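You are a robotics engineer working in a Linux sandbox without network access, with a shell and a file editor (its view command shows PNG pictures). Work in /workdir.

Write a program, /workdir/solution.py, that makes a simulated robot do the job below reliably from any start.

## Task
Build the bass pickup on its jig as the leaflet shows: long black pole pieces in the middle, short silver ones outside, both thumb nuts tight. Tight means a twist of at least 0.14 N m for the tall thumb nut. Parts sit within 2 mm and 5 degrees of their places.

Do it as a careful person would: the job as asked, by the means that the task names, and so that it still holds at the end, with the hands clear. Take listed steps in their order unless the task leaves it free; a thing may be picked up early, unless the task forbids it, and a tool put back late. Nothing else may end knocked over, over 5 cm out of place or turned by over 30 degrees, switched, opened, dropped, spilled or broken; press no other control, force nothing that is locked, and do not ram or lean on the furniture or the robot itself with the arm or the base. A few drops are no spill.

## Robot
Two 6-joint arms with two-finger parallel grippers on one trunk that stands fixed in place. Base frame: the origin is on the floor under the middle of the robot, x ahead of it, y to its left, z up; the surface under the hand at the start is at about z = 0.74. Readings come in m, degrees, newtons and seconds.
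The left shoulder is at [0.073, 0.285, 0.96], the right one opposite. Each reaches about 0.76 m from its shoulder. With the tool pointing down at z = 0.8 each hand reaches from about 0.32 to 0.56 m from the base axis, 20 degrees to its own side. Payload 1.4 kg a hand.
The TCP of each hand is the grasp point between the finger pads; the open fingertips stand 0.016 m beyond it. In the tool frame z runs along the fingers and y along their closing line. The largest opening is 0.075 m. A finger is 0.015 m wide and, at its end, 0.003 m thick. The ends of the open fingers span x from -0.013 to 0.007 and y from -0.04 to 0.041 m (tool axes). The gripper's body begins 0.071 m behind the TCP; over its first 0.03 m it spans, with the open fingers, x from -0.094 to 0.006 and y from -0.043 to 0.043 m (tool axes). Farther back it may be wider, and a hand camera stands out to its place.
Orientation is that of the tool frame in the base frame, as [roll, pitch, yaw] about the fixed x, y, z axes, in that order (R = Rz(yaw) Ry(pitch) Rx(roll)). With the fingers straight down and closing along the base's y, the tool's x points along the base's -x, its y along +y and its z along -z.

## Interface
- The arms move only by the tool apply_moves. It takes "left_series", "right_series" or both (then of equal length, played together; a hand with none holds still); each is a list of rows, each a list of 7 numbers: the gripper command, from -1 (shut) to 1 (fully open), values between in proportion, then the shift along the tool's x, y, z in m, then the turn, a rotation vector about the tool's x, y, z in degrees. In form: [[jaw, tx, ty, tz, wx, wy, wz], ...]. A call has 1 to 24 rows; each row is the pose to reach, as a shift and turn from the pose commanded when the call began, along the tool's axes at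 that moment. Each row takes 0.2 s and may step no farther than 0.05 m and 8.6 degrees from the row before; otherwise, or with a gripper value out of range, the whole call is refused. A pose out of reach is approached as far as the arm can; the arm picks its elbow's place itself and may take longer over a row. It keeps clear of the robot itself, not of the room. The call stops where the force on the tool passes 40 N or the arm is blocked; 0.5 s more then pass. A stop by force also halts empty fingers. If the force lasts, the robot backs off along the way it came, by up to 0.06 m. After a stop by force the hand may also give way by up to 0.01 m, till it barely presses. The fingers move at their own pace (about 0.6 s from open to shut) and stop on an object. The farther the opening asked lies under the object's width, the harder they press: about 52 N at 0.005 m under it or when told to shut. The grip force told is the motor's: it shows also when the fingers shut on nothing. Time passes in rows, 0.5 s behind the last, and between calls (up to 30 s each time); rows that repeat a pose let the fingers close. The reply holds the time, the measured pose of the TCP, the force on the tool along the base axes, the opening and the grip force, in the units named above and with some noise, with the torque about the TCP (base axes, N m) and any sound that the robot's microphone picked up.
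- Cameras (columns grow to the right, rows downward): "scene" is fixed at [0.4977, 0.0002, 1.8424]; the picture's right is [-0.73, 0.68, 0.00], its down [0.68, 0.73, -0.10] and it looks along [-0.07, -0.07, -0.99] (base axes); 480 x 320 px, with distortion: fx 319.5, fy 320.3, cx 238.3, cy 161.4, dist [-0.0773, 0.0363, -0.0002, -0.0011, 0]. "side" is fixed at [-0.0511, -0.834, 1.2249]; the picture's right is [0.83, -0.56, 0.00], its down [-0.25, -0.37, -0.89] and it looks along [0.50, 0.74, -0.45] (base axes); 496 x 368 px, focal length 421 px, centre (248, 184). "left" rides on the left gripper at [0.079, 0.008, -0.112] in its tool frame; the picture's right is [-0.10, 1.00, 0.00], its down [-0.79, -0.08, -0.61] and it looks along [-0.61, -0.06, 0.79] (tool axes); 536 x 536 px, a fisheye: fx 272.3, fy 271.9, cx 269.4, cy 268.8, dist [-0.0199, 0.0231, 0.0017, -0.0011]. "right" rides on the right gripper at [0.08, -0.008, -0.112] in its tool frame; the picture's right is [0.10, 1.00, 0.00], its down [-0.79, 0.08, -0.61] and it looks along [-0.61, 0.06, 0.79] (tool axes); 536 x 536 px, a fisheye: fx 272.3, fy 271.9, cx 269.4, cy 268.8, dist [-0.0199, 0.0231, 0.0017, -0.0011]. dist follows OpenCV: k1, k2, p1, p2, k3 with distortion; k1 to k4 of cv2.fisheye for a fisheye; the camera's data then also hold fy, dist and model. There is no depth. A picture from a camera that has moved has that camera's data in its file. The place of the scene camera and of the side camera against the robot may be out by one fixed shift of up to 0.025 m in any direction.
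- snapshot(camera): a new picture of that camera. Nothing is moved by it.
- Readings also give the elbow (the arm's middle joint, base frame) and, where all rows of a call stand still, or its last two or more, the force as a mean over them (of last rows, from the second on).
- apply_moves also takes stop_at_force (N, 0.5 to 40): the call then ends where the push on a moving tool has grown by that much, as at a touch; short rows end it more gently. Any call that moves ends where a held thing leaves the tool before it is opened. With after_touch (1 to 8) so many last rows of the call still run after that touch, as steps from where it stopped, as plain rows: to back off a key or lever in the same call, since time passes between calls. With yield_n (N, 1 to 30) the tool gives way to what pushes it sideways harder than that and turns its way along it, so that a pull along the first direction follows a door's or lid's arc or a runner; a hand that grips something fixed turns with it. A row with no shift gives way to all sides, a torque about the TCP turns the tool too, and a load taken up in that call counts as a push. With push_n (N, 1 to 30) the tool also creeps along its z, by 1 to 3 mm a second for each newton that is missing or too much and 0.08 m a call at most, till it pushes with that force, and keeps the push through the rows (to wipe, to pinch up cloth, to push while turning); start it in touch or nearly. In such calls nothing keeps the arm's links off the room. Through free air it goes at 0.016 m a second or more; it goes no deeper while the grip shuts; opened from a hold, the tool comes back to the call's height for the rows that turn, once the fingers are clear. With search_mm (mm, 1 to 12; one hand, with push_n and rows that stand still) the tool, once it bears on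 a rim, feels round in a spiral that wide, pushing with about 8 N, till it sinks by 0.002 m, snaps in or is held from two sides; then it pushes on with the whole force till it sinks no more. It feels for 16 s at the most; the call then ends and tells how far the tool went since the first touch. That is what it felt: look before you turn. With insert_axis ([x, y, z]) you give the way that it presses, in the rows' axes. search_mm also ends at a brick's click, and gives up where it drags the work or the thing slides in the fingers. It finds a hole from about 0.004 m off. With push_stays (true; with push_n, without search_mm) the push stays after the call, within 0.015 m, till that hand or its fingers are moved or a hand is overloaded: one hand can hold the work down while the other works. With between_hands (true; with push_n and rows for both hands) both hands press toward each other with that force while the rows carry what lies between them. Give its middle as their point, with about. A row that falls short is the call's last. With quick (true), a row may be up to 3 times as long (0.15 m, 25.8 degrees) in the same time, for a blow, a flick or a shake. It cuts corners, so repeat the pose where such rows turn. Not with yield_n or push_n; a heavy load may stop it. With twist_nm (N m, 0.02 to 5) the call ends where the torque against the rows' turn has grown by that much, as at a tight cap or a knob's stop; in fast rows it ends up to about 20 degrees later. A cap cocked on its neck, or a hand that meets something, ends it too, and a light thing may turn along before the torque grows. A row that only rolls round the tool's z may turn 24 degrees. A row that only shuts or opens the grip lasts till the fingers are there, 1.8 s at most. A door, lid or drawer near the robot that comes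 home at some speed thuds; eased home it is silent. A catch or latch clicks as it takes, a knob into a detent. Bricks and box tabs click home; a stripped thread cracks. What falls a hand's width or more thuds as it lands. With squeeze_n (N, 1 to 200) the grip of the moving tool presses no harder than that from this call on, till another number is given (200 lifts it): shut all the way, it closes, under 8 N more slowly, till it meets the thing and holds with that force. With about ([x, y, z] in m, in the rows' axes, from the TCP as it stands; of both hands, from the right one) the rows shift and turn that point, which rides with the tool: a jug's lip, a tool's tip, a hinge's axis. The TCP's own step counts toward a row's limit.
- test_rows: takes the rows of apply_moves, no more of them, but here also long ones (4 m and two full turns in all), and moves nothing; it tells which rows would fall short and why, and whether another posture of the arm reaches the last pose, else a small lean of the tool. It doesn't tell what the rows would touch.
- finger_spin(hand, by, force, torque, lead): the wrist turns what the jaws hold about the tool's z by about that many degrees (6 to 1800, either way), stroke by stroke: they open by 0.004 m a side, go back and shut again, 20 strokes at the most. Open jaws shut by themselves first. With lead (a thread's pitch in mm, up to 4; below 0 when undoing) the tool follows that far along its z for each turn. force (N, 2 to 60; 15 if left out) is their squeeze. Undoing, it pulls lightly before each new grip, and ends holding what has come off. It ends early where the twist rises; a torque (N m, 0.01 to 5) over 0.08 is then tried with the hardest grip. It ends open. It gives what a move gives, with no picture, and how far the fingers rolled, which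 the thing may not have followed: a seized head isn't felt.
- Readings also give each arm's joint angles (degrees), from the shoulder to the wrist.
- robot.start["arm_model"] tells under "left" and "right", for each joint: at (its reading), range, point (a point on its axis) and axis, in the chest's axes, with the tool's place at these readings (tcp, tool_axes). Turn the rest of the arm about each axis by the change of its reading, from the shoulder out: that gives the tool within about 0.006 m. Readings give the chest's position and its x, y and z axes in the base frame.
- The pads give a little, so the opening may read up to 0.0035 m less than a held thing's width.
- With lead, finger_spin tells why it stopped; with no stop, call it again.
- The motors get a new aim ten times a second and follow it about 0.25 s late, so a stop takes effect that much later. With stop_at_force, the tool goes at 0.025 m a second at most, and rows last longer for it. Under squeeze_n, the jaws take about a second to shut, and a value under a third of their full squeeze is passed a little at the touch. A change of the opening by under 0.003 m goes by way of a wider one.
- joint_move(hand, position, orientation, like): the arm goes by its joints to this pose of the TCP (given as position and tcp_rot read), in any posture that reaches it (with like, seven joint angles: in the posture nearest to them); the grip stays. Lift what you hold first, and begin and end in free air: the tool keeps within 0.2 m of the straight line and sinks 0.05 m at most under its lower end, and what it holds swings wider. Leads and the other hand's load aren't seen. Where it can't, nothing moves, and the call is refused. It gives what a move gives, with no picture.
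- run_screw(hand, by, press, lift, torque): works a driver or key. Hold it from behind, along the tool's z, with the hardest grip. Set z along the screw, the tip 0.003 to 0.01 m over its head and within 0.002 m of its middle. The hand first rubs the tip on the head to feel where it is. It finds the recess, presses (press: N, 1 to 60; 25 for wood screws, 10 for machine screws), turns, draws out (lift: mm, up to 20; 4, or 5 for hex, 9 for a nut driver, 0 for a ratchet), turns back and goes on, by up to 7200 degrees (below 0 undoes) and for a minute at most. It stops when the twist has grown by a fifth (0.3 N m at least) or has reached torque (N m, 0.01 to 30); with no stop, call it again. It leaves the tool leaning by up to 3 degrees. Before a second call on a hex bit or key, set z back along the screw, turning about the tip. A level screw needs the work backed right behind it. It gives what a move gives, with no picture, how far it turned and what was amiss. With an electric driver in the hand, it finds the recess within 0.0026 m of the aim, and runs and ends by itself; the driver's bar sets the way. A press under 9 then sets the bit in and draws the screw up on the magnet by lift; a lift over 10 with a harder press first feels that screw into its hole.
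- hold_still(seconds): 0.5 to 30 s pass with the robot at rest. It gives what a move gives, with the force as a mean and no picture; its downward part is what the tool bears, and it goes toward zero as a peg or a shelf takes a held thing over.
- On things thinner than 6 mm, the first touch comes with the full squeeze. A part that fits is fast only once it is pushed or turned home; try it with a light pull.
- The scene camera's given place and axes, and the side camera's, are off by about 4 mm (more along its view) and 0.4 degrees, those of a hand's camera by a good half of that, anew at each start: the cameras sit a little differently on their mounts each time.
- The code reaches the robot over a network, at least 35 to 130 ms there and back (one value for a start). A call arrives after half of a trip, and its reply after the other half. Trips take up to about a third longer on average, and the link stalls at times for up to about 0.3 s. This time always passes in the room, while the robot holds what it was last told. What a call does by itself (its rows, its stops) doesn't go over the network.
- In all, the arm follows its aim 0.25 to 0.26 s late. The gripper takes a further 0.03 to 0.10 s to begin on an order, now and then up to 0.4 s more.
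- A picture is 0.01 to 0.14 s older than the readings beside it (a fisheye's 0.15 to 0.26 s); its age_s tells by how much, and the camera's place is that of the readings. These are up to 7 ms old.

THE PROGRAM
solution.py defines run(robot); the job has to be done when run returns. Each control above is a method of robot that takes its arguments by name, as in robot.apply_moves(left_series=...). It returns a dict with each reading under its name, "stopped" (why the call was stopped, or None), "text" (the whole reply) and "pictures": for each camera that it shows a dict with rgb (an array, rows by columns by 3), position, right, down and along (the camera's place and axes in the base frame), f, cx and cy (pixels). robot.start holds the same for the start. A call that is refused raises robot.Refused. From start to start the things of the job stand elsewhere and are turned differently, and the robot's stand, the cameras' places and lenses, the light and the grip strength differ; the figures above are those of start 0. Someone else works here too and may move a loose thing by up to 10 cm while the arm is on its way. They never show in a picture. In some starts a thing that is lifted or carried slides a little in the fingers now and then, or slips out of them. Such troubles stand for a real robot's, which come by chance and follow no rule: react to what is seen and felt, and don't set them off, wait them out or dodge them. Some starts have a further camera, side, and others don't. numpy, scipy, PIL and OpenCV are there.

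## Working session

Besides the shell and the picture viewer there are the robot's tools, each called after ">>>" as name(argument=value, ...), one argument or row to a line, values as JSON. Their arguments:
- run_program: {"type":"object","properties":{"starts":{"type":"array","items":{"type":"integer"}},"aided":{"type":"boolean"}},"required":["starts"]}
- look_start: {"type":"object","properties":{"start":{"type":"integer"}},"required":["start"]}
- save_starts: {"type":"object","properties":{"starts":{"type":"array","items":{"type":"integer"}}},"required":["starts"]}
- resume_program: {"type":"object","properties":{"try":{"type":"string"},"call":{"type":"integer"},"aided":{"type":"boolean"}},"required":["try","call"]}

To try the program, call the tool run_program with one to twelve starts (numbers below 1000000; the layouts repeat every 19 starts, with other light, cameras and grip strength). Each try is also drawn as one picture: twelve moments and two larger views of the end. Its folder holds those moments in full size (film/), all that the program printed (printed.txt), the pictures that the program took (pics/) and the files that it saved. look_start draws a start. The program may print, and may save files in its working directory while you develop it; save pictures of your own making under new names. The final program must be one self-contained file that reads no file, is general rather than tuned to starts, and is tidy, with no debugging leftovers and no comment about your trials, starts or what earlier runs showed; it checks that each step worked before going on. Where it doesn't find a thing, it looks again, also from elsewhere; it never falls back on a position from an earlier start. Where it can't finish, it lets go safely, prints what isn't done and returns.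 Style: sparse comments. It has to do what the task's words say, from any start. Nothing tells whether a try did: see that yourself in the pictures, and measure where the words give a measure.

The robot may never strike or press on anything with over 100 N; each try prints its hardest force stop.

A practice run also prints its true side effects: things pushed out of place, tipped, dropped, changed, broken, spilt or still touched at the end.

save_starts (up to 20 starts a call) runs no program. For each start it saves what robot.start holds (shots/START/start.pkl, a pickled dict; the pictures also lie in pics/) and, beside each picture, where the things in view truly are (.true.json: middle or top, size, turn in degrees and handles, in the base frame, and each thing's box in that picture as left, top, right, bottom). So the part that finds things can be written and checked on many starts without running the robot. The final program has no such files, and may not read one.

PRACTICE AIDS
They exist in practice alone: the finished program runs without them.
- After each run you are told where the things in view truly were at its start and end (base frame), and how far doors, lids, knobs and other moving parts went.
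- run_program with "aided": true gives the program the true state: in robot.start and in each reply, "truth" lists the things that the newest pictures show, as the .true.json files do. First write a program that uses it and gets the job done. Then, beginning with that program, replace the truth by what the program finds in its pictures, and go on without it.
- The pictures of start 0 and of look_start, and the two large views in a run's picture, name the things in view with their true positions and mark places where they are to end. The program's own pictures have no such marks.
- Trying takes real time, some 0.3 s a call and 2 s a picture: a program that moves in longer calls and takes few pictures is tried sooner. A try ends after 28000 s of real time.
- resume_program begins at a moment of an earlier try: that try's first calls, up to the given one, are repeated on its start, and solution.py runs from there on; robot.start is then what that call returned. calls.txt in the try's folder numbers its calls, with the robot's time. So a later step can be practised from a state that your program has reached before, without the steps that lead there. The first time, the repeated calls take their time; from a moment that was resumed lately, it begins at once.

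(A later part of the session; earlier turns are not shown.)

>>> run_program(
  starts=[212,213,214,215,216,217,218,219,220,221,222,224],
)

```text
start 212: the program ran to its end; ended at 1402 s after 982 calls; force stops 0; side effects: none; picture: runs/032_start212/film.png
truly, at the start (base frame, m): pickup base plate middle [0.433, 0.447, 0.749], turned 55.0 degrees; ferrite bar middle [0.566, 0.537, 0.743], turned -127.0 degrees; maple spacer middle [0.537, 0.405, 0.757], turned -2.0 degrees; pickup coil middle [0.416, 0.12, 0.746], turned -8.0 degrees; maple spacer middle [0.535, 0.34, 0.757], turned -2.0 degrees; pickup coil middle [0.662, 0.196, 0.746], turned 62.0 degrees; short pole piece middle [0.425, -0.005, 0.757], turned -70.0 degrees; long pole piece middle [0.435, -0.033, 0.759], turned -70.0 degrees; long pole piece middle [0.456, -0.089, 0.759], turned -70.0 degrees; short pole piece middle [0.446, -0.061, 0.757], turned -70.0 degrees; short pole piece middle [0.467, -0.021, 0.757], turned -70.0 degrees; long pole piece middle [0.456, 0.007, 0.759], turned -70.0 degrees; long pole piece middle [0.477, -0.049, 0.759], turned -70.0 degrees; short pole piece middle [0.488, -0.077, 0.757], turned -70.0 degrees; pickup shell middle [0.641, 0.03, 0.751], turned 93.0 degrees; tall thumb nut middle [0.509, -0.225, 0.754], turned -174.0 degrees
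truly, at the end (base frame, m): pickup base plate middle [0.55, 0.119, 0.769], turned 90.0 degrees; ferrite bar middle [0.55, 0.12, 0.765], turned 90.0 degrees; maple spacer middle [0.55, 0.08, 0.765], turned -90.0 degrees; pickup coil middle [0.566, 0.12, 0.774], turned 90.0 degrees; maple spacer middle [0.55, 0.159, 0.765], turned -90.0 degrees; pickup coil middle [0.534, 0.119, 0.774], turned -90.0 degrees; short pole piece middle [0.566, 0.091, 0.774], turned -59.0 degrees; long pole piece middle [0.566, 0.11, 0.776], turned -44.0 degrees; long pole piece middle [0.534, 0.129, 0.776], turned -56.0 degrees; short pole piece middle [0.566, 0.148, 0.774], turned -77.0 degrees; short pole piece middle [0.534, 0.091, 0.774], turned -77.0 degrees; long pole piece middle [0.534, 0.11, 0.776], turned -59.0 degrees; long pole piece middle [0.566, 0.129, 0.776], turned -75.0 degrees; short pole piece middle [0.534, 0.148, 0.774], turned -58.0 degrees; pickup shell middle [0.551, 0.12, 0.773], turned 90.0 degrees; tall thumb nut middle [0.55, 0.06, 0.78], turned 78.0 degrees
the pickup is built and both nuts are tight

start 213: the program ran to its end; ended at 1396 s after 954 calls; force stops 0; side effects: none; picture: runs/032_start213/film.png
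truly, at the start (base frame, m): pickup base plate middle [0.559, -0.023, 0.749], turned 48.0 degrees; ferrite bar middle [0.325, -0.111, 0.743], turned 38.0 degrees; maple spacer middle [0.437, 0.207, 0.757], turned 0.0 degrees; pickup coil middle [0.618, 0.246, 0.746], turned 83.0 degrees; maple spacer middle [0.437, 0.142, 0.757], turned 0.0 degrees; pickup coil middle [0.353, 0.247, 0.746], turned 63.0 degrees; short pole piece middle [0.529, -0.17, 0.757], turned -66.0 degrees; long pole piece middle [0.541, -0.197, 0.759], turned -66.0 degrees; long pole piece middle [0.565, -0.252, 0.759], turned -66.0 degrees; short pole piece middle [0.553, -0.225, 0.757], turned -66.0 degrees; short pole piece middle [0.572, -0.184, 0.757], turned -66.0 degrees; long pole piece middle [0.56, -0.156, 0.759], turned -66.0 degrees; long pole piece middle [0.584, -0.211, 0.759], turned -66.0 degrees; short pole piece middle [0.596, -0.238, 0.757], turned -66.0 degrees; pickup shell middle [0.317, 0.009, 0.751], turned -100.0 degrees; tall thumb nut middle [0.405, -0.4, 0.754], turned -66.0 degrees
truly, at the end (base frame, m): pickup base plate middle [0.45, -0.03, 0.769], turned 90.0 degrees; ferrite bar middle [0.45, -0.03, 0.765], turned 90.0 degrees; maple spacer middle [0.449, -0.069, 0.765], turned -90.0 degrees; pickup coil middle [0.465, -0.03, 0.774], turned 90.0 degrees; maple spacer middle [0.449, 0.01, 0.765], turned 90.0 degrees; pickup coil middle [0.434, -0.03, 0.774], turned -90.0 degrees; short pole piece middle [0.434, -0.001, 0.774], turned -1.0 degrees; long pole piece middle [0.434, -0.02, 0.776], turned -33.0 degrees; long pole piece middle [0.466, -0.02, 0.776], turned -44.0 degrees; short pole piece middle [0.466, -0.001, 0.774], turned -14.0 degrees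; short pole piece middle [0.434, -0.058, 0.774], turned -29.0 degrees; long pole piece middle [0.434, -0.039, 0.776], turned -45.0 degrees; long pole piece middle [0.466, -0.039, 0.776], turned -32.0 degrees; short pole piece middle [0.466, -0.058, 0.774], turned -34.0 degrees; pickup shell middle [0.45, -0.03, 0.773], turned -90.0 degrees; tall thumb nut middle [0.45, -0.09, 0.78], turned 49.0 degrees
trying again: the spacer has left the fingers
trying again: stopped in row 1 (left hand): the held thing left the tool
trying again: stopped in row 11 (right hand): the held thing left the tool
trying again: the nut is not where it was
the pickup is built and both nuts are tight

start 214: the program ran to its end; ended at 1231 s after 852 calls; force stops 0; side effects: none; picture: runs/032_start214/film.png
truly, at the start (base frame, m): pickup base plate middle [0.443, 0.399, 0.749], turned 52.0 degrees; ferrite bar middle [0.556, -0.078, 0.743], turned -175.0 degrees; maple spacer middle [0.344, 0.166, 0.757], turned 10.0 degrees; pickup coil middle [0.294, 0.345, 0.746], turned 105.0 degrees; maple spacer middle [0.356, 0.102, 0.757], turned 10.0 degrees; pickup coil middle [0.553, 0.192, 0.746], turned 71.0 degrees; short pole piece middle [0.357, -0.184, 0.757], turned -92.0 degrees; long pole piece middle [0.356, -0.214, 0.759], turned -92.0 degrees; long pole piece middle [0.354, -0.274, 0.759], turned -92.0 degrees; short pole piece middle [0.355, -0.244, 0.757], turned -92.0 degrees; short pole piece middle [0.39, -0.215, 0.757], turned -92.0 degrees; long pole piece middle [0.373, -0.052, 0.754], turned -10.0 degrees; long pole piece middle [0.389, -0.245, 0.759], turned -92.0 degrees; short pole piece middle [0.388, -0.275, 0.757], turned -92.0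 degrees; pickup shell middle [0.59, -0.433, 0.751], turned -78.0 degrees; tall thumb nut middle [0.604, -0.28, 0.754], turned 31.0 degrees
truly, at the end (base frame, m): pickup base plate middle [0.449, -0.03, 0.769], turned -90.0 degrees; ferrite bar middle [0.449, -0.031, 0.765], turned -90.0 degrees; maple spacer middle [0.449, -0.069, 0.765], turned -90.0 degrees; pickup coil middle [0.465, -0.03, 0.774], turned -90.0 degrees; maple spacer middle [0.449, 0.01, 0.765], turned 90.0 degrees; pickup coil middle [0.433, -0.03, 0.774], turned -90.0 degrees; short pole piece middle [0.465, -0.059, 0.774], turned -169.0 degrees; long pole piece middle [0.465, -0.021, 0.776], turned -146.0 degrees; long pole piece middle [0.433, -0.04, 0.776], turned 4.0 degrees; short pole piece middle [0.466, -0.002, 0.774], turned -146.0 degrees; long pole piece middle [0.434, -0.021, 0.776], turned -24.0 degrees; long pole piece middle [0.465, -0.04, 0.776], turned 34.0 degrees; short pole piece middle [0.433, -0.059, 0.774], turned -146.0 degrees; pickup shell middle [0.45, -0.029, 0.773], turned 90.0 degrees; tall thumb nut middle [0.45, 0.03, 0.78], turned 80.0 degrees; tall thumb nut middle [0.45, -0.09, 0.78], turned -138.0 degrees
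the pickup is built and both nuts are tight

start 215: the program ran to its end; ended at 1262 s after 853 calls; force stops 0; side effects: none; picture: runs/032_start215/film.png
truly, at the start (base frame, m): pickup base plate middle [0.337, 0.252, 0.749], turned -39.0 degrees; ferrite bar middle [0.351, 0.084, 0.743], turned 75.0 degrees; maple spacer middle [0.451, 0.329, 0.757], turned 6.0 degrees; pickup coil middle [0.516, 0.427, 0.746], turned 151.0 degrees; maple spacer middle [0.458, 0.264, 0.757], turned 6.0 degrees; pickup coil middle [0.643, 0.476, 0.746], turned 22.0 degrees; short pole piece middle [0.309, -0.024, 0.757], turned -89.0 degrees; long pole piece middle [0.309, -0.054, 0.759], turned -89.0 degrees; long pole piece middle [0.311, -0.114, 0.759], turned -89.0 degrees; short pole piece middle [0.31, -0.084, 0.757], turned -89.0 degrees; short pole piece middle [0.343, -0.053, 0.757], turned -89.0 degrees; long pole piece middle [0.343, -0.023, 0.759], turned -89.0 degrees; long pole piece middle [0.344, -0.083, 0.759], turned -89.0 degrees; short pole piece middle [0.345, -0.113, 0.757], turned -89.0 degrees; pickup shell middle [0.537, -0.175, 0.751], turned -122.0 degrees; tall thumb nut middle [0.291, -0.206, 0.754], turned -128.0 degrees
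truly, at the end (base frame, m): pickup base plate middle [0.45, 0.12, 0.769], turned 90.0 degrees; ferrite bar middle [0.45, 0.121, 0.765], turned 90.0 degrees; maple spacer middle [0.45, 0.16, 0.765], turned -90.0 degrees; pickup coil middle [0.466, 0.12, 0.774], turned 90.0 degrees; maple spacer middle [0.45, 0.081, 0.765], turned 90.0 degrees; pickup coil middle [0.434, 0.12, 0.774], turned -90.0 degrees; short pole piece middle [0.433, 0.092, 0.774], turned -59.0 degrees; long pole piece middle [0.466, 0.111, 0.776], turned 0.0 degrees; long pole piece middle [0.434, 0.13, 0.776], turned -136.0 degrees; short pole piece middle [0.466, 0.149, 0.774], turned 46.0 degrees; short pole piece middle [0.466, 0.092, 0.774], turned -90.0 degrees; long pole piece middle [0.434, 0.111, 0.776], turned 11.0 degrees; long pole piece middle [0.466, 0.13, 0.776], turned -105.0 degrees; short pole piece middle [0.434, 0.149, 0.774], turned -150.0 degrees; pickup shell middle [0.45, 0.12, 0.773], turned -90.0 degrees; tall thumb nut middle [0.45, 0.18, 0.78], turned -101.0 degrees
the pickup is built and both nuts are tight

start 216: the program ran to its end; ended at 1356 s after 875 calls; force stops 0; side effects: none; picture: runs/032_start216/film.png
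truly, at the start (base frame, m): pickup base plate middle [0.587, 0.491, 0.749], turned -24.0 degrees; ferrite bar middle [0.316, 0.37, 0.743], turned -7.0 degrees; maple spacer middle [0.433, 0.351, 0.757], turned 2.0 degrees; pickup coil middle [0.212, 0.325, 0.746], turned -7.0 degrees; maple spacer middle [0.436, 0.286, 0.757], turned 2.0 degrees; pickup coil middle [0.718, 0.471, 0.746], turned 9.0 degrees; short pole piece middle [0.328, 0.056, 0.757], turned -84.0 degrees; long pole piece middle [0.331, 0.026, 0.759], turned -84.0 degrees; long pole piece middle [0.338, -0.034, 0.759], turned -84.0 degrees; short pole piece middle [0.335, -0.004, 0.757], turned -84.0 degrees; short pole piece middle [0.365, 0.03, 0.757], turned -84.0 degrees; long pole piece middle [0.362, 0.06, 0.759], turned -84.0 degrees; long pole piece middle [0.369, 0.0, 0.759], turned -84.0 degrees; short pole piece middle [0.372, -0.03, 0.757], turned -84.0 degrees; pickup shell middle [0.348, -0.206, 0.751], turned -92.0 degrees; tall thumb nut middle [0.415, -0.268, 0.754], turned 121.0 degrees
truly, at the end (base frame, m): pickup base plate middle [0.45, 0.12, 0.769], turned -90.0 degrees; ferrite bar middle [0.45, 0.12, 0.765], turned -90.0 degrees; maple spacer middle [0.45, 0.159, 0.765], turned 90.0 degrees; pickup coil middle [0.466, 0.119, 0.774], turned 90.0 degrees; maple spacer middle [0.449, 0.08, 0.765], turned 90.0 degrees; pickup coil middle [0.434, 0.119, 0.774], turned -90.0 degrees; short pole piece middle [0.465, 0.091, 0.774], turned -76.0 degrees; long pole piece middle [0.433, 0.11, 0.776], turned -166.0 degrees; long pole piece middle [0.466, 0.128, 0.776], turned -34.0 degrees; short pole piece middle [0.466, 0.147, 0.774], turned -93.0 degrees; short pole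 piece middle [0.433, 0.091, 0.774], turned -135.0 degrees; long pole piece middle [0.465, 0.109, 0.776], turned 180.0 degrees; long pole piece middle [0.434, 0.129, 0.776], turned -57.0 degrees; short pole piece middle [0.434, 0.148, 0.774], turned -79.0 degrees; pickup shell middle [0.45, 0.12, 0.773], turned -90.0 degrees; tall thumb nut middle [0.45, 0.06, 0.78], turned -126.0 degrees
the pickup is built and both nuts are tight

start 217: the program ran to its end; ended at 1757 s after 1166 calls; force stops 0; side effects: none; picture: runs/032_start217/film.png
truly, at the start (base frame, m): pickup base plate middle [0.311, 0.167, 0.749], turned 93.0 degrees; ferrite bar middle [0.621, 0.228, 0.757], turned 144.0 degrees; maple spacer middle [0.529, 0.227, 0.757], turned 2.0 degrees; pickup coil middle [0.343, 0.096, 0.746], turned 39.0 degrees; maple spacer middle [0.531, 0.162, 0.757], turned 2.0 degrees; pickup coil middle [0.74, 0.236, 0.746], turned 84.0 degrees; short pole piece middle [0.485, -0.224, 0.757], turned -55.0 degrees; long pole piece middle [0.502, -0.249, 0.759], turned -55.0 degrees; long pole piece middle [0.536, -0.298, 0.759], turned -55.0 degrees; short pole piece middle [0.519, -0.273, 0.757], turned -55.0 degrees; short pole piece middle [0.53, -0.229, 0.757], turned -55.0 degrees; long pole piece middle [0.675, -0.022, 0.754], turned -24.0 degrees; long pole piece middle [0.547, -0.254, 0.759], turned -55.0 degrees; short pole piece middle [0.564, -0.279, 0.757], turned -55.0 degrees; pickup shell middle [0.395, -0.105, 0.751], turned -179.0 degrees; tall thumb nut middle [0.623, -0.305, 0.754], turned 143.0 degrees
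truly, at the end (base frame, m): pickup base plate middle [0.55, -0.031, 0.769], turned 90.0 degrees; ferrite bar middle [0.55, -0.03, 0.765], turned 90.0 degrees; pickup coil middle [0.566, -0.03, 0.774], turned 90.0 degrees; maple spacer middle [0.55, -0.07, 0.765], turned 90.0 degrees; pickup coil middle [0.534, -0.03, 0.774], turned -90.0 degrees; short pole piece middle [0.534, -0.002, 0.774], turned 15.0 degrees; long pole piece middle [0.566, -0.04, 0.776], turned 33.0 degrees; long pole piece middle [0.534, -0.04, 0.776], turned -56.0 degrees; short pole piece middle [0.566, -0.058, 0.774], turned 56.0 degrees; short pole piece middle [0.534, -0.059, 0.774], turned 33.0 degrees; long pole piece middle [0.534, -0.02, 0.776], turned 11.0 degrees; long pole piece middle [0.566, -0.02, 0.776], turned -80.0 degrees; short pole piece middle [0.566, -0.002, 0.774], turned 123.0 degrees; pickup shell middle [0.55, -0.029, 0.773], turned 90.0 degrees; tall thumb nut middle [0.55, -0.09, 0.78], turned 107.0 degrees; tall thumb nut middle [0.55, 0.03, 0.78], turned -170.0 degrees
trying again: the short pole is not where it was
trying again: the short pole has swung in the fingers
trying again: stopped in row 8 (right hand): the held thing left the tool
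the pickup is built and both nuts are tight

start 218: the program ran to its end; ended at 1449 s after 991 calls; force stops 0; side effects: none; picture: runs/032_start218/film.png
truly, at the start (base frame, m): pickup base plate middle [0.459, 0.443, 0.749], turned -77.0 degrees; ferrite bar middle [0.426, 0.196, 0.743], turned 7.0 degrees; maple spacer middle [0.508, 0.281, 0.757], turned 11.0 degrees; pickup coil middle [0.324, 0.416, 0.746], turned -94.0 degrees; maple spacer middle [0.521, 0.217, 0.757], turned 11.0 degrees; pickup coil middle [0.366, 0.093, 0.746], turned -148.0 degrees; short pole piece middle [0.366, -0.023, 0.757], turned -103.0 degrees; long pole piece middle [0.359, -0.052, 0.759], turned -103.0 degrees; long pole piece middle [0.525, -0.196, 0.754], turned 33.0 degrees; short pole piece middle [0.352, -0.081, 0.757], turned -103.0 degrees; short pole piece middle [0.392, -0.059, 0.757], turned -103.0 degrees; long pole piece middle [0.399, -0.03, 0.759], turned -103.0 degrees; long pole piece middle [0.385, -0.089, 0.759], turned -103.0 degrees; short pole piece middle [0.379, -0.118, 0.757], turned -103.0 degrees; pickup shell middle [0.612, -0.053, 0.751], turned 69.0 degrees; tall thumb nut middle [0.346, -0.222, 0.754], turned -65.0 degrees
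truly, at the end (base frame, m): pickup base plate middle [0.5, 0.071, 0.769], turned -90.0 degrees; ferrite bar middle [0.499, 0.071, 0.765], turned 90.0 degrees; maple spacer middle [0.5, 0.11, 0.765], turned 90.0 degrees; pickup coil middle [0.484, 0.071, 0.774], turned 90.0 degrees; maple spacer middle [0.5, 0.031, 0.765], turned 90.0 degrees; pickup coil middle [0.515, 0.07, 0.774], turned 90.0 degrees; short pole piece middle [0.515, 0.042, 0.774], turned -121.0 degrees; long pole piece middle [0.484, 0.061, 0.776], turned -79.0 degrees; long pole piece middle [0.484, 0.08, 0.776], turned 33.0 degrees; short pole piece middle [0.483, 0.042, 0.774], turned -102.0 degrees; short pole piece middle [0.516, 0.099, 0.774], turned -104.0 degrees; long pole piece middle [0.516, 0.061, 0.776], turned -88.0 degrees; long pole piece middle [0.516, 0.08, 0.776], turned -59.0 degrees; short pole piece middle [0.484, 0.099, 0.774], turned -104.0 degrees; pickup shell middle [0.499, 0.07, 0.773], turned 90.0 degrees; tall thumb nut middle [0.5, 0.01, 0.78], turned 20.0 degrees
trying again: there is no long pole where one seemed to be
trying again: there is no long pole where one seemed to be
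trying again: the fingers missed the long pole
trying again: there is no long pole where one seemed to be
trying again: there is no long pole where one seemed to be
trying again: there is no long pole where one seemed to be
the pickup is built and both nuts are tight

start 219: the program ran to its end; ended at 1357 s after 877 calls; force stops 0; side effects: none; picture: runs/032_start219/film.png
truly, at the start (base frame, m): pickup base plate middle [0.368, -0.003, 0.762], turned 148.0 degrees; ferrite bar middle [0.371, 0.289, 0.743], turned -123.0 degrees; maple spacer middle [0.515, 0.285, 0.757], turned 6.0 degrees; pickup coil middle [0.341, -0.009, 0.747], turned -147.0 degrees; maple spacer middle [0.522, 0.22, 0.757], turned 6.0 degrees; pickup coil middle [0.639, 0.048, 0.746], turned 24.0 degrees; short pole piece middle [0.412, -0.144, 0.757], turned -98.0 degrees; long pole piece middle [0.408, -0.173, 0.759], turned -98.0 degrees; long pole piece middle [0.4, -0.233, 0.759], turned -98.0 degrees; short pole piece middle [0.404, -0.203, 0.757], turned -98.0 degrees; short pole piece middle [0.442, -0.178, 0.757], turned -98.0 degrees; long pole piece middle [0.446, -0.148, 0.759], turned -98.0 degrees; long pole piece middle [0.438, -0.208, 0.759], turned -98.0 degrees; short pole piece middle [0.434, -0.237, 0.757], turned -98.0 degrees; pickup shell middle [0.57, -0.156, 0.751], turned -107.0 degrees; tall thumb nut middle [0.431, -0.325, 0.754], turned -138.0 degrees
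truly, at the end (base frame, m): pickup base plate middle [0.5, 0.02, 0.769], turned 90.0 degrees; ferrite bar middle [0.5, 0.022, 0.765], turned 90.0 degrees; maple spacer middle [0.5, 0.06, 0.765], turned 90.0 degrees; pickup coil middle [0.484, 0.021, 0.774], turned -90.0 degrees; maple spacer middle [0.5, -0.019, 0.765], turned 89.0 degrees; pickup coil middle [0.516, 0.021, 0.774], turned -90.0 degrees; short pole piece middle [0.516, -0.008, 0.774], turned -169.0 degrees; long pole piece middle [0.484, 0.03, 0.776], turned 30.0 degrees; long pole piece middle [0.516, 0.011, 0.776], turned -168.0 degrees; short pole piece middle [0.484, 0.049, 0.774], turned 32.0 degrees; short pole piece middle [0.516, 0.049, 0.774], turned 30.0 degrees; long pole piece middle [0.484, 0.011, 0.776], turned -180.0 degrees; long pole piece middle [0.516, 0.03, 0.776], turned 30.0 degrees; short pole piece middle [0.484, -0.008, 0.774], turned 31.0 degrees; pickup shell middle [0.501, 0.02, 0.773], turned -90.0 degrees; tall thumb nut middle [0.5, 0.08, 0.78], turned 17.0 degrees
the pickup is built and both nuts are tight

start 220: the program ran to its end; ended at 1448 s after 954 calls; force stops 1, the hardest at 40 N; side effects: none; picture: runs/032_start220/film.png
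truly, at the start (base frame, m): pickup base plate middle [0.533, 0.456, 0.749], turned 113.0 degrees; ferrite bar middle [0.65, -0.083, 0.743], turned -89.0 degrees; maple spacer middle [0.594, 0.245, 0.757], turned 3.0 degrees; pickup coil middle [0.398, 0.168, 0.746], turned 78.0 degrees; maple spacer middle [0.597, 0.18, 0.757], turned 3.0 degrees; pickup coil middle [0.572, 0.065, 0.746], turned -113.0 degrees; short pole piece middle [0.364, -0.11, 0.757], turned -95.0 degrees; long pole piece middle [0.361, -0.139, 0.759], turned -95.0 degrees; long pole piece middle [0.356, -0.199, 0.759], turned -95.0 degrees; short pole piece middle [0.358, -0.169, 0.757], turned -95.0 degrees; short pole piece middle [0.395, -0.142, 0.757], turned -95.0 degrees; long pole piece middle [0.419, 0.005, 0.754], turned -9.0 degrees; long pole piece middle [0.392, -0.172, 0.759], turned -95.0 degrees; short pole piece middle [0.39, -0.202, 0.757], turned -95.0 degrees; pickup shell middle [0.602, -0.234, 0.751], turned -75.0 degrees; tall thumb nut middle [0.42, -0.339, 0.754], turned 50.0 degrees
truly, at the end (base frame, m): pickup base plate middle [0.5, 0.02, 0.769], turned -90.0 degrees; ferrite bar middle [0.5, 0.021, 0.765], turned -90.0 degrees; maple spacer middle [0.5, 0.06, 0.765], turned -90.0 degrees; pickup coil middle [0.516, 0.02, 0.774], turned -90.0 degrees; maple spacer middle [0.5, -0.019, 0.765], turned -90.0 degrees; pickup coil middle [0.484, 0.02, 0.774], turned -90.0 degrees; short pole piece middle [0.516, -0.008, 0.774], turned 0.0 degrees; long pole piece middle [0.484, 0.011, 0.776], turned 169.0 degrees; long pole piece middle [0.484, 0.03, 0.776], turned -146.0 degrees; short pole piece middle [0.516, 0.048, 0.774], turned -77.0 degrees; short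 pole piece middle [0.484, -0.008, 0.774], turned -78.0 degrees; long pole piece middle [0.516, 0.011, 0.776], turned -56.0 degrees; long pole piece middle [0.516, 0.03, 0.776], turned -146.0 degrees; short pole piece middle [0.484, 0.049, 0.774], turned 33.0 degrees; pickup shell middle [0.5, 0.019, 0.773], turned 90.0 degrees; tall thumb nut middle [0.5, 0.08, 0.78], turned 142.0 degrees
trying again: the plate has left the fingers
trying again: stopped in row 1 (left hand): the held thing left the tool
trying again: stopped in row 3 (left hand): the force on the tool passed its limit at 40 N (the readings are from after the stop)
the pickup is built and both nuts are tight

start 221: the program ran to its end; ended at 1203 s after 837 calls; force stops 0; side effects: none; picture: runs/032_start221/film.png
truly, at the start (base frame, m): pickup base plate middle [0.575, 0.326, 0.749], turned 100.0 degrees; ferrite bar middle [0.333, 0.341, 0.743], turned -16.0 degrees; maple spacer middle [0.423, 0.196, 0.757], turned 2.0 degrees; pickup coil middle [0.314, 0.028, 0.746], turned -101.0 degrees; maple spacer middle [0.425, 0.131, 0.757], turned 2.0 degrees; pickup coil middle [0.293, 0.205, 0.746], turned -128.0 degrees; short pole piece middle [0.502, -0.205, 0.757], turned -60.0 degrees; long pole piece middle [0.517, -0.231, 0.759], turned -60.0 degrees; long pole piece middle [0.547, -0.283, 0.759], turned -60.0 degrees; short pole piece middle [0.532, -0.257, 0.757], turned -60.0 degrees; long pole piece middle [0.531, -0.188, 0.759], turned -60.0 degrees; pickup shell middle [0.337, -0.191, 0.751], turned -128.0 degrees; tall thumb nut middle [0.443, -0.355, 0.754], turned -5.0 degrees; tall thumb nut middle [0.324, -0.336, 0.754], turned -111.0 degrees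; pickup parts board middle [0.487, 0.165, 0.747], turned -88.0 degrees
truly, at the end (base frame, m): pickup base plate middle [0.45, -0.031, 0.769], turned 90.0 degrees; ferrite bar middle [0.45, -0.031, 0.765], turned -89.0 degrees; maple spacer middle [0.45, 0.009, 0.765], turned 90.0 degrees; pickup coil middle [0.466, -0.031, 0.774], turned -90.0 degrees; maple spacer middle [0.45, -0.07, 0.765], turned 90.0 degrees; pickup coil middle [0.434, -0.031, 0.774], turned -90.0 degrees; short pole piece middle [0.466, -0.002, 0.774], turned -14.0 degrees; long pole piece middle [0.434, -0.04, 0.776], turned -45.0 degrees; long pole piece middle [0.434, -0.021, 0.776], turned -4.0 degrees; short pole piece middle [0.434, -0.002, 0.774], turned -13.0 degrees; pickup shell middle [0.45, -0.03, 0.773], turned -90.0 degrees; tall thumb nut middle [0.45, 0.03, 0.78], turned 20.0 degrees; tall thumb nut middle [0.45, -0.09, 0.78], turned -3.0 degrees
the pickup is built and both nuts are tight

start 222: the program ran to its end; ended at 1648 s after 1110 calls; force stops 0; side effects: none; picture: runs/032_start222/film.png
truly, at the start (base frame, m): pickup base plate middle [0.408, 0.235, 0.749], turned -95.0 degrees; ferrite bar middle [0.616, -0.017, 0.743], turned -9.0 degrees; maple spacer middle [0.515, 0.309, 0.757], turned 0.0 degrees; pickup coil middle [0.653, 0.389, 0.746], turned 156.0 degrees; maple spacer middle [0.515, 0.244, 0.757], turned 0.0 degrees; pickup coil middle [0.382, 0.476, 0.746], turned -47.0 degrees; short pole piece middle [0.414, -0.134, 0.757], turned -62.0 degrees; long pole piece middle [0.428, -0.16, 0.759], turned -62.0 degrees; long pole piece middle [0.457, -0.213, 0.759], turned -62.0 degrees; short pole piece middle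 [0.443, -0.187, 0.757], turned -62.0 degrees; short pole piece middle [0.458, -0.144, 0.757], turned -62.0 degrees; long pole piece middle [0.444, -0.118, 0.759], turned -62.0 degrees; long pole piece middle [0.473, -0.17, 0.759], turned -62.0 degrees; short pole piece middle [0.487, -0.197, 0.757], turned -62.0 degrees; pickup shell middle [0.461, -0.321, 0.751], turned 158.0 degrees; tall thumb nut middle [0.364, -0.227, 0.754], turned -53.0 degrees
truly, at the end (base frame, m): pickup base plate middle [0.5, 0.07, 0.769], turned 91.0 degrees; ferrite bar middle [0.5, 0.069, 0.765], turned -90.0 degrees; maple spacer middle [0.501, 0.03, 0.765], turned -89.0 degrees; pickup coil middle [0.484, 0.07, 0.774], turned 90.0 degrees; maple spacer middle [0.5, 0.11, 0.765], turned 91.0 degrees; pickup coil middle [0.516, 0.07, 0.774], turned -90.0 degrees; short pole piece middle [0.516, 0.041, 0.774], turned -75.0 degrees; long pole piece middle [0.516, 0.079, 0.776], turned -55.0 degrees; long pole piece middle [0.484, 0.08, 0.776], turned 90.0 degrees; short pole piece middle [0.484, 0.042, 0.774], turned 90.0 degrees; short pole piece middle [0.516, 0.098, 0.774], turned -45.0 degrees; long pole piece middle [0.484, 0.06, 0.776], turned -100.0 degrees; long pole piece middle [0.516, 0.061, 0.776], turned -119.0 degrees; short pole piece middle [0.484, 0.099, 0.774], turned -88.0 degrees; pickup shell middle [0.5, 0.071, 0.773], turned -90.0 degrees; tall thumb nut middle [0.5, 0.01, 0.78], turned -31.0 degrees
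trying again: stopped in row 8 (right hand): the held thing left the tool
trying again: the long pole has swung in the fingers
trying again: the long pole does not go into its seat
trying again: the short pole has swung in the fingers
the pickup is built and both nuts are tight

start 224: the program ran to its end; ended at 1474 s after 993 calls; force stops 0; side effects: none; picture: runs/032_start224/film.png
truly, at the start (base frame, m): pickup base plate middle [0.569, 0.419, 0.749], turned -125.0 degrees; ferrite bar middle [0.311, 0.045, 0.743], turned 129.0 degrees; maple spacer middle [0.492, 0.238, 0.757], turned 20.0 degrees; pickup coil middle [0.382, 0.21, 0.746], turned 33.0 degrees; maple spacer middle [0.514, 0.177, 0.757], turned 20.0 degrees; pickup coil middle [0.424, 0.391, 0.746], turned 124.0 degrees; short pole piece middle [0.33, -0.041, 0.757], turned -112.0 degrees; long pole piece middle [0.318, -0.069, 0.759], turned -112.0 degrees; long pole piece middle [0.295, -0.124, 0.759], turned -112.0 degrees; short pole piece middle [0.307, -0.097, 0.757], turned -112.0 degrees; short pole piece middle [0.35, -0.082, 0.757], turned -112.0 degrees; long pole piece middle [0.361, -0.054, 0.759], turned -112.0 degrees; long pole piece middle [0.338, -0.11, 0.759], turned -112.0 degrees; short pole piece middle [0.306, -0.165, 0.745], turned -20.0 degrees; pickup shell middle [0.585, -0.098, 0.751], turned -146.0 degrees; tall thumb nut middle [0.474, -0.314, 0.754], turned 66.0 degrees
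truly, at the end (base frame, m): pickup base plate middle [0.449, 0.02, 0.769], turned 90.0 degrees; ferrite bar middle [0.449, 0.021, 0.765], turned 90.0 degrees; maple spacer middle [0.45, 0.06, 0.765], turned 90.0 degrees; pickup coil middle [0.465, 0.02, 0.774], turned -90.0 degrees; maple spacer middle [0.45, -0.019, 0.765], turned 90.0 degrees; pickup coil middle [0.434, 0.02, 0.774], turned 90.0 degrees; short pole piece middle [0.433, -0.008, 0.774], turned 168.0 degrees; long pole piece middle [0.465, 0.011, 0.776], turned -31.0 degrees; long pole piece middle [0.465, 0.03, 0.776], turned -76.0 degrees; short pole piece middle [0.465, 0.049, 0.774], turned -89.0 degrees; short pole piece middle [0.465, -0.008, 0.774], turned -12.0 degrees; long pole piece middle [0.433, 0.011, 0.776], turned -165.0 degrees; long pole piece middle [0.433, 0.03, 0.776], turned -90.0 degrees; short pole piece middle [0.434, 0.049, 0.774], turned -132.0 degrees; pickup shell middle [0.45, 0.021, 0.773], turned -90.0 degrees; tall thumb nut middle [0.45, -0.04, 0.78], turned 96.0 degrees
trying again: the plate is not where it was
trying again: the short pole is not where it was
trying again: a pose is out of reach
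the pickup is built and both nuts are tight
```

```bash
cd /workdir; for s in 212 213 214 215 216 217 218 219 220 221 222 224; do echo -n "$s: "; grep -h " way bar" runs/032_start$s/dbg.txt | tail -1 | sed 's/.*> <//' | awk '{printf "%s ", $3}'; grep -B3 -m1 " centre " runs/032_start$s/dbg.txt | grep lowered | tr -d '\n'; grep -h " centre " runs/032_start$s/dbg.txt | awk '{printf " %s:%s", $1, $3}'; echo; done; grep -h plugged runs/032_start*/dbg.txt | awk '{print $NF}' | sort -n | tail -5 | tr '\n' ' '; echo; grep -h pressed runs/032_start*/dbg.txt | awk '{print $NF}' | sort -n | sed -n '1,4p;$p' | tr '\n' ' '; echo; grep -n -B14 -A6 "passed its limit" runs/032_start220/dbg.txt | cut -c1-200 | head -60
```

```text
212: p30  162 lowered [-0.19 -0.31  1.22 -0.05 -0.27  0.07] 164:-0.49638093 168:0.6640171 174:-0.1361326
213: p10  161 lowered [-1.58 -0.43 -0.4   0.09  0.04 -0.41] 163:-0.7371694 169:0.30256498
214: p25  163 lowered [-0.8   0.57 -0.22  0.56 -0.06 -0.07] 165:-0.59671503 170:0.3334235
215: p5  176 lowered [-0.74 -0.64 -0.07 -0.35  0.06  0.13] 178:-0.38035625 184:-0.27884978
216: p5  147 lowered [-0.78 -0.96 -0.62 -0.18  0.28 -0.02] 149:-0.39364737 154:0.2036103
217: p45  175 lowered [-0.14  0.76  0.44  0.26  0.21  0.06] 177:0.27287948
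218: p-5  155 lowered [0.43 0.55 0.25 0.44 0.54 0.14] 157:0.32281125
219: p25  161 lowered [-0.99  0.07  0.28 -0.1  -0.09  0.18] 163:-0.30779076
220: p25  229 lowered [ 1.47 -1.49  0.08 -0.03 -0.1  -0.28] 231:0.3828305 237:0.18457615
221: p15  164 lowered [-0.07  0.03 -1.34 -0.32 -0.06  0.17] 166:-0.59027666 170:0.20371115
222: p55  169 lowered [ 0.14  0.8   0.69  0.16  0.13 -0.02] 171:-0.67710793 177:-1.4412594 183:-0.03499186
224: p10  172 lowered [ 1.23  0.08  0.    0.1  -0.11 -0.17] 174:0.4918691 179:-0.3703314
1.41 1.41 1.42 1.43 1.49 
-4.73 -4.15 -3.37 -3.16 2.54 
153- 229 lowered [ 1.47 -1.49  0.08 -0.03 -0.1  -0.28]
154- 231    see 231 l jig:0.59(1.0,0.1) spacer:0.62(0.4,0.0) spacer:0.62(0.1,0.1) plate:0.57(0.3,0.0)
155- 231 centre 0.3828305
156- 237    see 237 l jig:0.58(0.2,0.0) spacer:0.71(0.1,0.0) spacer:0.58(0.1,0.0) plate:0.57(0.2,0.0)
157- 237 centre 0.18457615
158- 239    see 239 l jig:0.62(0.5,0.1) spacer:0.79(0.1,0.0) spacer:0.63(0.4,0.0) plate:0.64(0.1,0.0) bar:0.66(0.3,0.2) bar:0.75(0.6,2.2)
159- 239 sits bar [0.66 0.75] [ 0.08 -0.34 -1.91] [ 0.38 -0.29  0.81]
160- 239    see 239 l bar:0.65(0.2,0.1)
161- 239 DONE 3 bar 316 833
162- 239 checkpoint
163- 240 way coil(397,169,0.3,78,0.0) <left w21@0 p30 y180 o35 c0.5> <left w21@0 p30 y180 o35 c1.5> False
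164- 245    see 243 l coil:0.65(0.3,0.2)
165- 248    see 245 l coil:0.71(0.6,0.1)
166- 249    see 248 l coil:0.70(0.1,0.1)
167: 249   ! apply_moves stopped in row 3 (left hand): the force on the tool passed its limit at 40 N (the readings are from after the stop); the commanded pose is now the measured one ['stops so far:
168- 250   ! joint_move None ['stops so far: 1, the hardest at 40 N']
169: 250 MISHAP stopped in row 3 (left hand): the force on the tool passed its limit at 40 N (the readings are from after the stop)
170- 251   ! apply_moves None ['stops so far: 1, the hardest at 40 N']
171- 251 way coil(397,169,0.3,-102,0.1) <left w21@0 p25 y180 o35 c0.4> <left w21@0 p25 y180 o35 c1.8> False
172- 252   ! apply_moves None ['stops so far: 1, the hardest at 40 N']
173- 253   ! apply_moves None ['stops so far: 1, the hardest at 40 N']
174- 254   ! joint_move None ['stops so far: 1, the hardest at 40 N']
175- 256    see 255 l coil:0.67(0.6,0.1)
```

```bash
cd /workdir/dev; cat brief.sh; grep -E "surveyed|MISHAP|search_at|found| way long|DONE" ../runs/032_start218/dbg.txt | cut -c1-900 | sed -n 1,90p | cut -c1-700
```

```text
#!/bin/bash
awk '/ aim /{n++;last=$0;next} / see |checkpoint/{next} {if(n){print substr(last,1,110) "  n=" n;n=0}; print substr($0,1,170)}' /workdir/runs/$1*/dbg.txt
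  31   found tray(577,262,0.2,101,0.4) 0.6 -0.6947827 0.44391465
  31   found rack(373,-70,0.3,77,0.1) 0.62 -0.5717223 0.2600738
  31   found shell(613,-53,0.1,70,0.1) 0.73 -0.043938894 0.285986
  31   found plate(458,444,0.0,103,0.1) 0.71 -0.44319153 0.8790017
  31   found coil(366,93,0.2,32,0.2) 0.69 -0.6721093 -0.0009772778
  31   found coil(322,416,0.0,87,0.1) 0.61 -1.1943002 0.0630604
  31   found spacer(508,282,14.1,102,0.3) 0.64 0.24849372 0.34593043
  31   found spacer(521,218,13.9,102,0.3) 0.67 0.26208463 0.3900583
  31   found nut(539,-233,-0.1,-0,0.0) 0.71 -0.48859832 0.93395114
  31   found nut(346,-222,-0.0,-0,0.1) 0.62 0.07655174 0.7553983
  31   found bar(426,196,-0.1,7,0.7) 0.63 -0.2533935 -0.036696866
  31   found long pole(386,-89,5.1,77,0.3) 0.73 -1.0092803 -0.08327699
  31   found short pole(353,-81,5.2,77,0.2) 0.62 0.51127213 -0.16110808
  31   found short pole(392,-60,4.9,77,0.9) 0.51 0.3633467 -0.01703772
  31   found long pole(360,-52,4.8,77,0.5) 0.62 -1.2207851 -0.1112718
  31   found short pole(379,-118,5.0,77,0.4) 0.64 0.37975827 -0.033314496
  31   found long pole(399,-31,4.8,77,0.8) 0.59 -1.0737354 -0.08034778
  31   found short pole(366,-23,4.9,77,0.8) 0.57 0.48086762 -0.15062702
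  31 search_at [ 0.37 -0.07  0.75] long pole
  35   found long pole(347,-111,5.3,77,4.5) 0.48 -0.52581304 0.13058996
  35 surveyed [jig(501,70,-1.2,90,0.1), leaflet(758,89,130.4,-86,70.0), tray(576,262,0.0,101,0.3), rack(373,-71,0.2,77,0.2), shell(613,-53,0.2,70,0.0), plate(458,443,-0.0,103,0.1), coil(366,93,0.3,32,0.2), coil(322,416,0.0,87,0.1), spacer(508,282,14.1,102,0.3), spacer(521,218,14.0,102,0.3), nut(539,-233,-0.1,-0,0.0), nut(346,-222,-0.0,-0,0.1), bar(426,196,-0.0,7,0.7), long pole(386,-89,5.0,77,0.4), short pole(353,-81,5.2,77,0.1), short pole(392,-60,4.9,77,0.8), long pole(360,-52,4.8,77,0.5), short pole(379,-118,5.1,77,0.3), long pole(399,-31,4.7,77,0.8), short pole(366,-23,4.9,77,0.8), long pole(347,-111,5.3,77,4.5)]
  72 DONE 0 plate 112 284
 104 DONE 1 spacer 148 383
 130 DONE 2 spacer 177 470
 159 DONE 3 bar 206 565
 188 DONE 4 coil 245 687
 214 DONE 5 coil 276 798
 215 way long pole(399,-31,4.7,77,0.8) <left w10@0 p20 y-120 o24 c0.2> <left w10@0 p20 y-120 o24 c0.5> False
 249 DONE 6 long pole 310 985
 249 way long pole(360,-53,4.9,77,0.5) <left w10@0 p15 y-135 o24 c0.1> <left w10@0 p15 y-120 o24 c0.5> False
 284 DONE 7 long pole 347 1196
 284 way long pole(348,-110,5.4,78,4.5) <left w10@0 p25 y-105 o24 c0.3> <left w10@0 p25 y-135 o24 c0.5> False
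 291 MISHAP there is no long pole where one seemed to be
 292 search_at [ 0.35 -0.11  0.76] long pole
 296   found long pole(345,-110,13.0,0,2.1) 0.49 -0.6115533 0.19394672
 296 way long pole(345,-110,13.0,0,2.1) <left w10@0 p20 y-75 o24 c0.3> <left w10@0 p20 y-135 o24 c0.5> False
 303 MISHAP there is no long pole where one seemed to be
 304 search_at [ 0.34 -0.11  0.77] long pole
 309 way long pole(385,-86,5.2,78,0.3) <left w10@0 p25 y180 o24 c0.5> <left w10@0 p25 y-150 o24 c0.5> False
 345 DONE 8 long pole 429 1480
 345 search_at [ 0.37 -0.07  0.75] long pole
 349   found long pole(382,-84,13.0,0,3.3) 0.53 -0.6192535 0.18278019
 349 way long pole(382,-84,13.0,0,3.3) <left w10@0 p20 y-105 o24 c0.4> <left w10@0 p20 y-165 o24 c0.4> False
 361 MISHAP the fingers missed the long pole
 362 search_at [ 0.38 -0.08  0.77] long pole
 366 search_at [ 0.37 -0.07  0.75] long pole
 372   found long pole(397,-28,12.9,0,5.5) 0.53 -0.5759865 0.24320538
 372 way long pole(397,-28,12.9,0,5.5) <left w10@0 p20 y15 o24 c0.5> <left w10@0 p20 y-150 o24 c0.5> False
 381 MISHAP there is no long pole where one seemed to be
 382 search_at [ 0.4  -0.03  0.77] long pole
 386   found long pole(357,-48,5.5,77,3.7) 0.51 -0.50055075 0.16287197
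 386 way long pole(357,-48,5.5,77,3.7) <left w10@0 p15 y-30 o24 c0.3> <left w10@0 p15 y-135 o24 c0.5> False
 393 MISHAP there is no long pole where one seemed to be
 394 search_at [ 0.36 -0.05  0.76] long pole
 398 search_at [ 0.37 -0.07  0.75] long pole
 402 search_at [ 0.36 -0.05  0.76] long pole
 406   found long pole(396,-26,5.4,77,2.2) 0.53 -0.50648475 0.17978168
 406 way long pole(396,-26,5.4,77,2.2) <left w10@0 p15 y150 o24 c0.3> <left w10@0 p15 y-135 o24 c0.5> False
 414 MISHAP there is no long pole where one seemed to be
 415 search_at [ 0.4  -0.03  0.76] long pole
 419 search_at [ 0.37 -0.07  0.75] long pole
 423 search_at [ 0.4  -0.03  0.76] long pole
 427 search_at [ 0.47 -0.    0.74] long pole
 431 search_at [0.29 0.   0.74] long pole
 435 search_at [ 0.47 -0.17  0.74] long pole
 441   found long pole(524,-197,0.0,-0,0.1) 0.78 -1.0817118 -0.0860025
 441 way long pole(524,-197,0.0,-0,0.1) <right w10@0 p35 y60 o24 c0.7> <right w10@0 p35 y-30 o24 c1.4> False
 489 DONE 9 long pole 569 2071
 522 DONE 10 short pole 663 2226
 560 DONE 11 short pole 703 2399
 591 DONE 12 short pole 735 2566
 627 DONE 13 short pole 772 2761
 666 DONE 14 shell 777 2971
 821 DONE 15 nut 777 3559
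 987 DONE 16 nut 1442 4108
```

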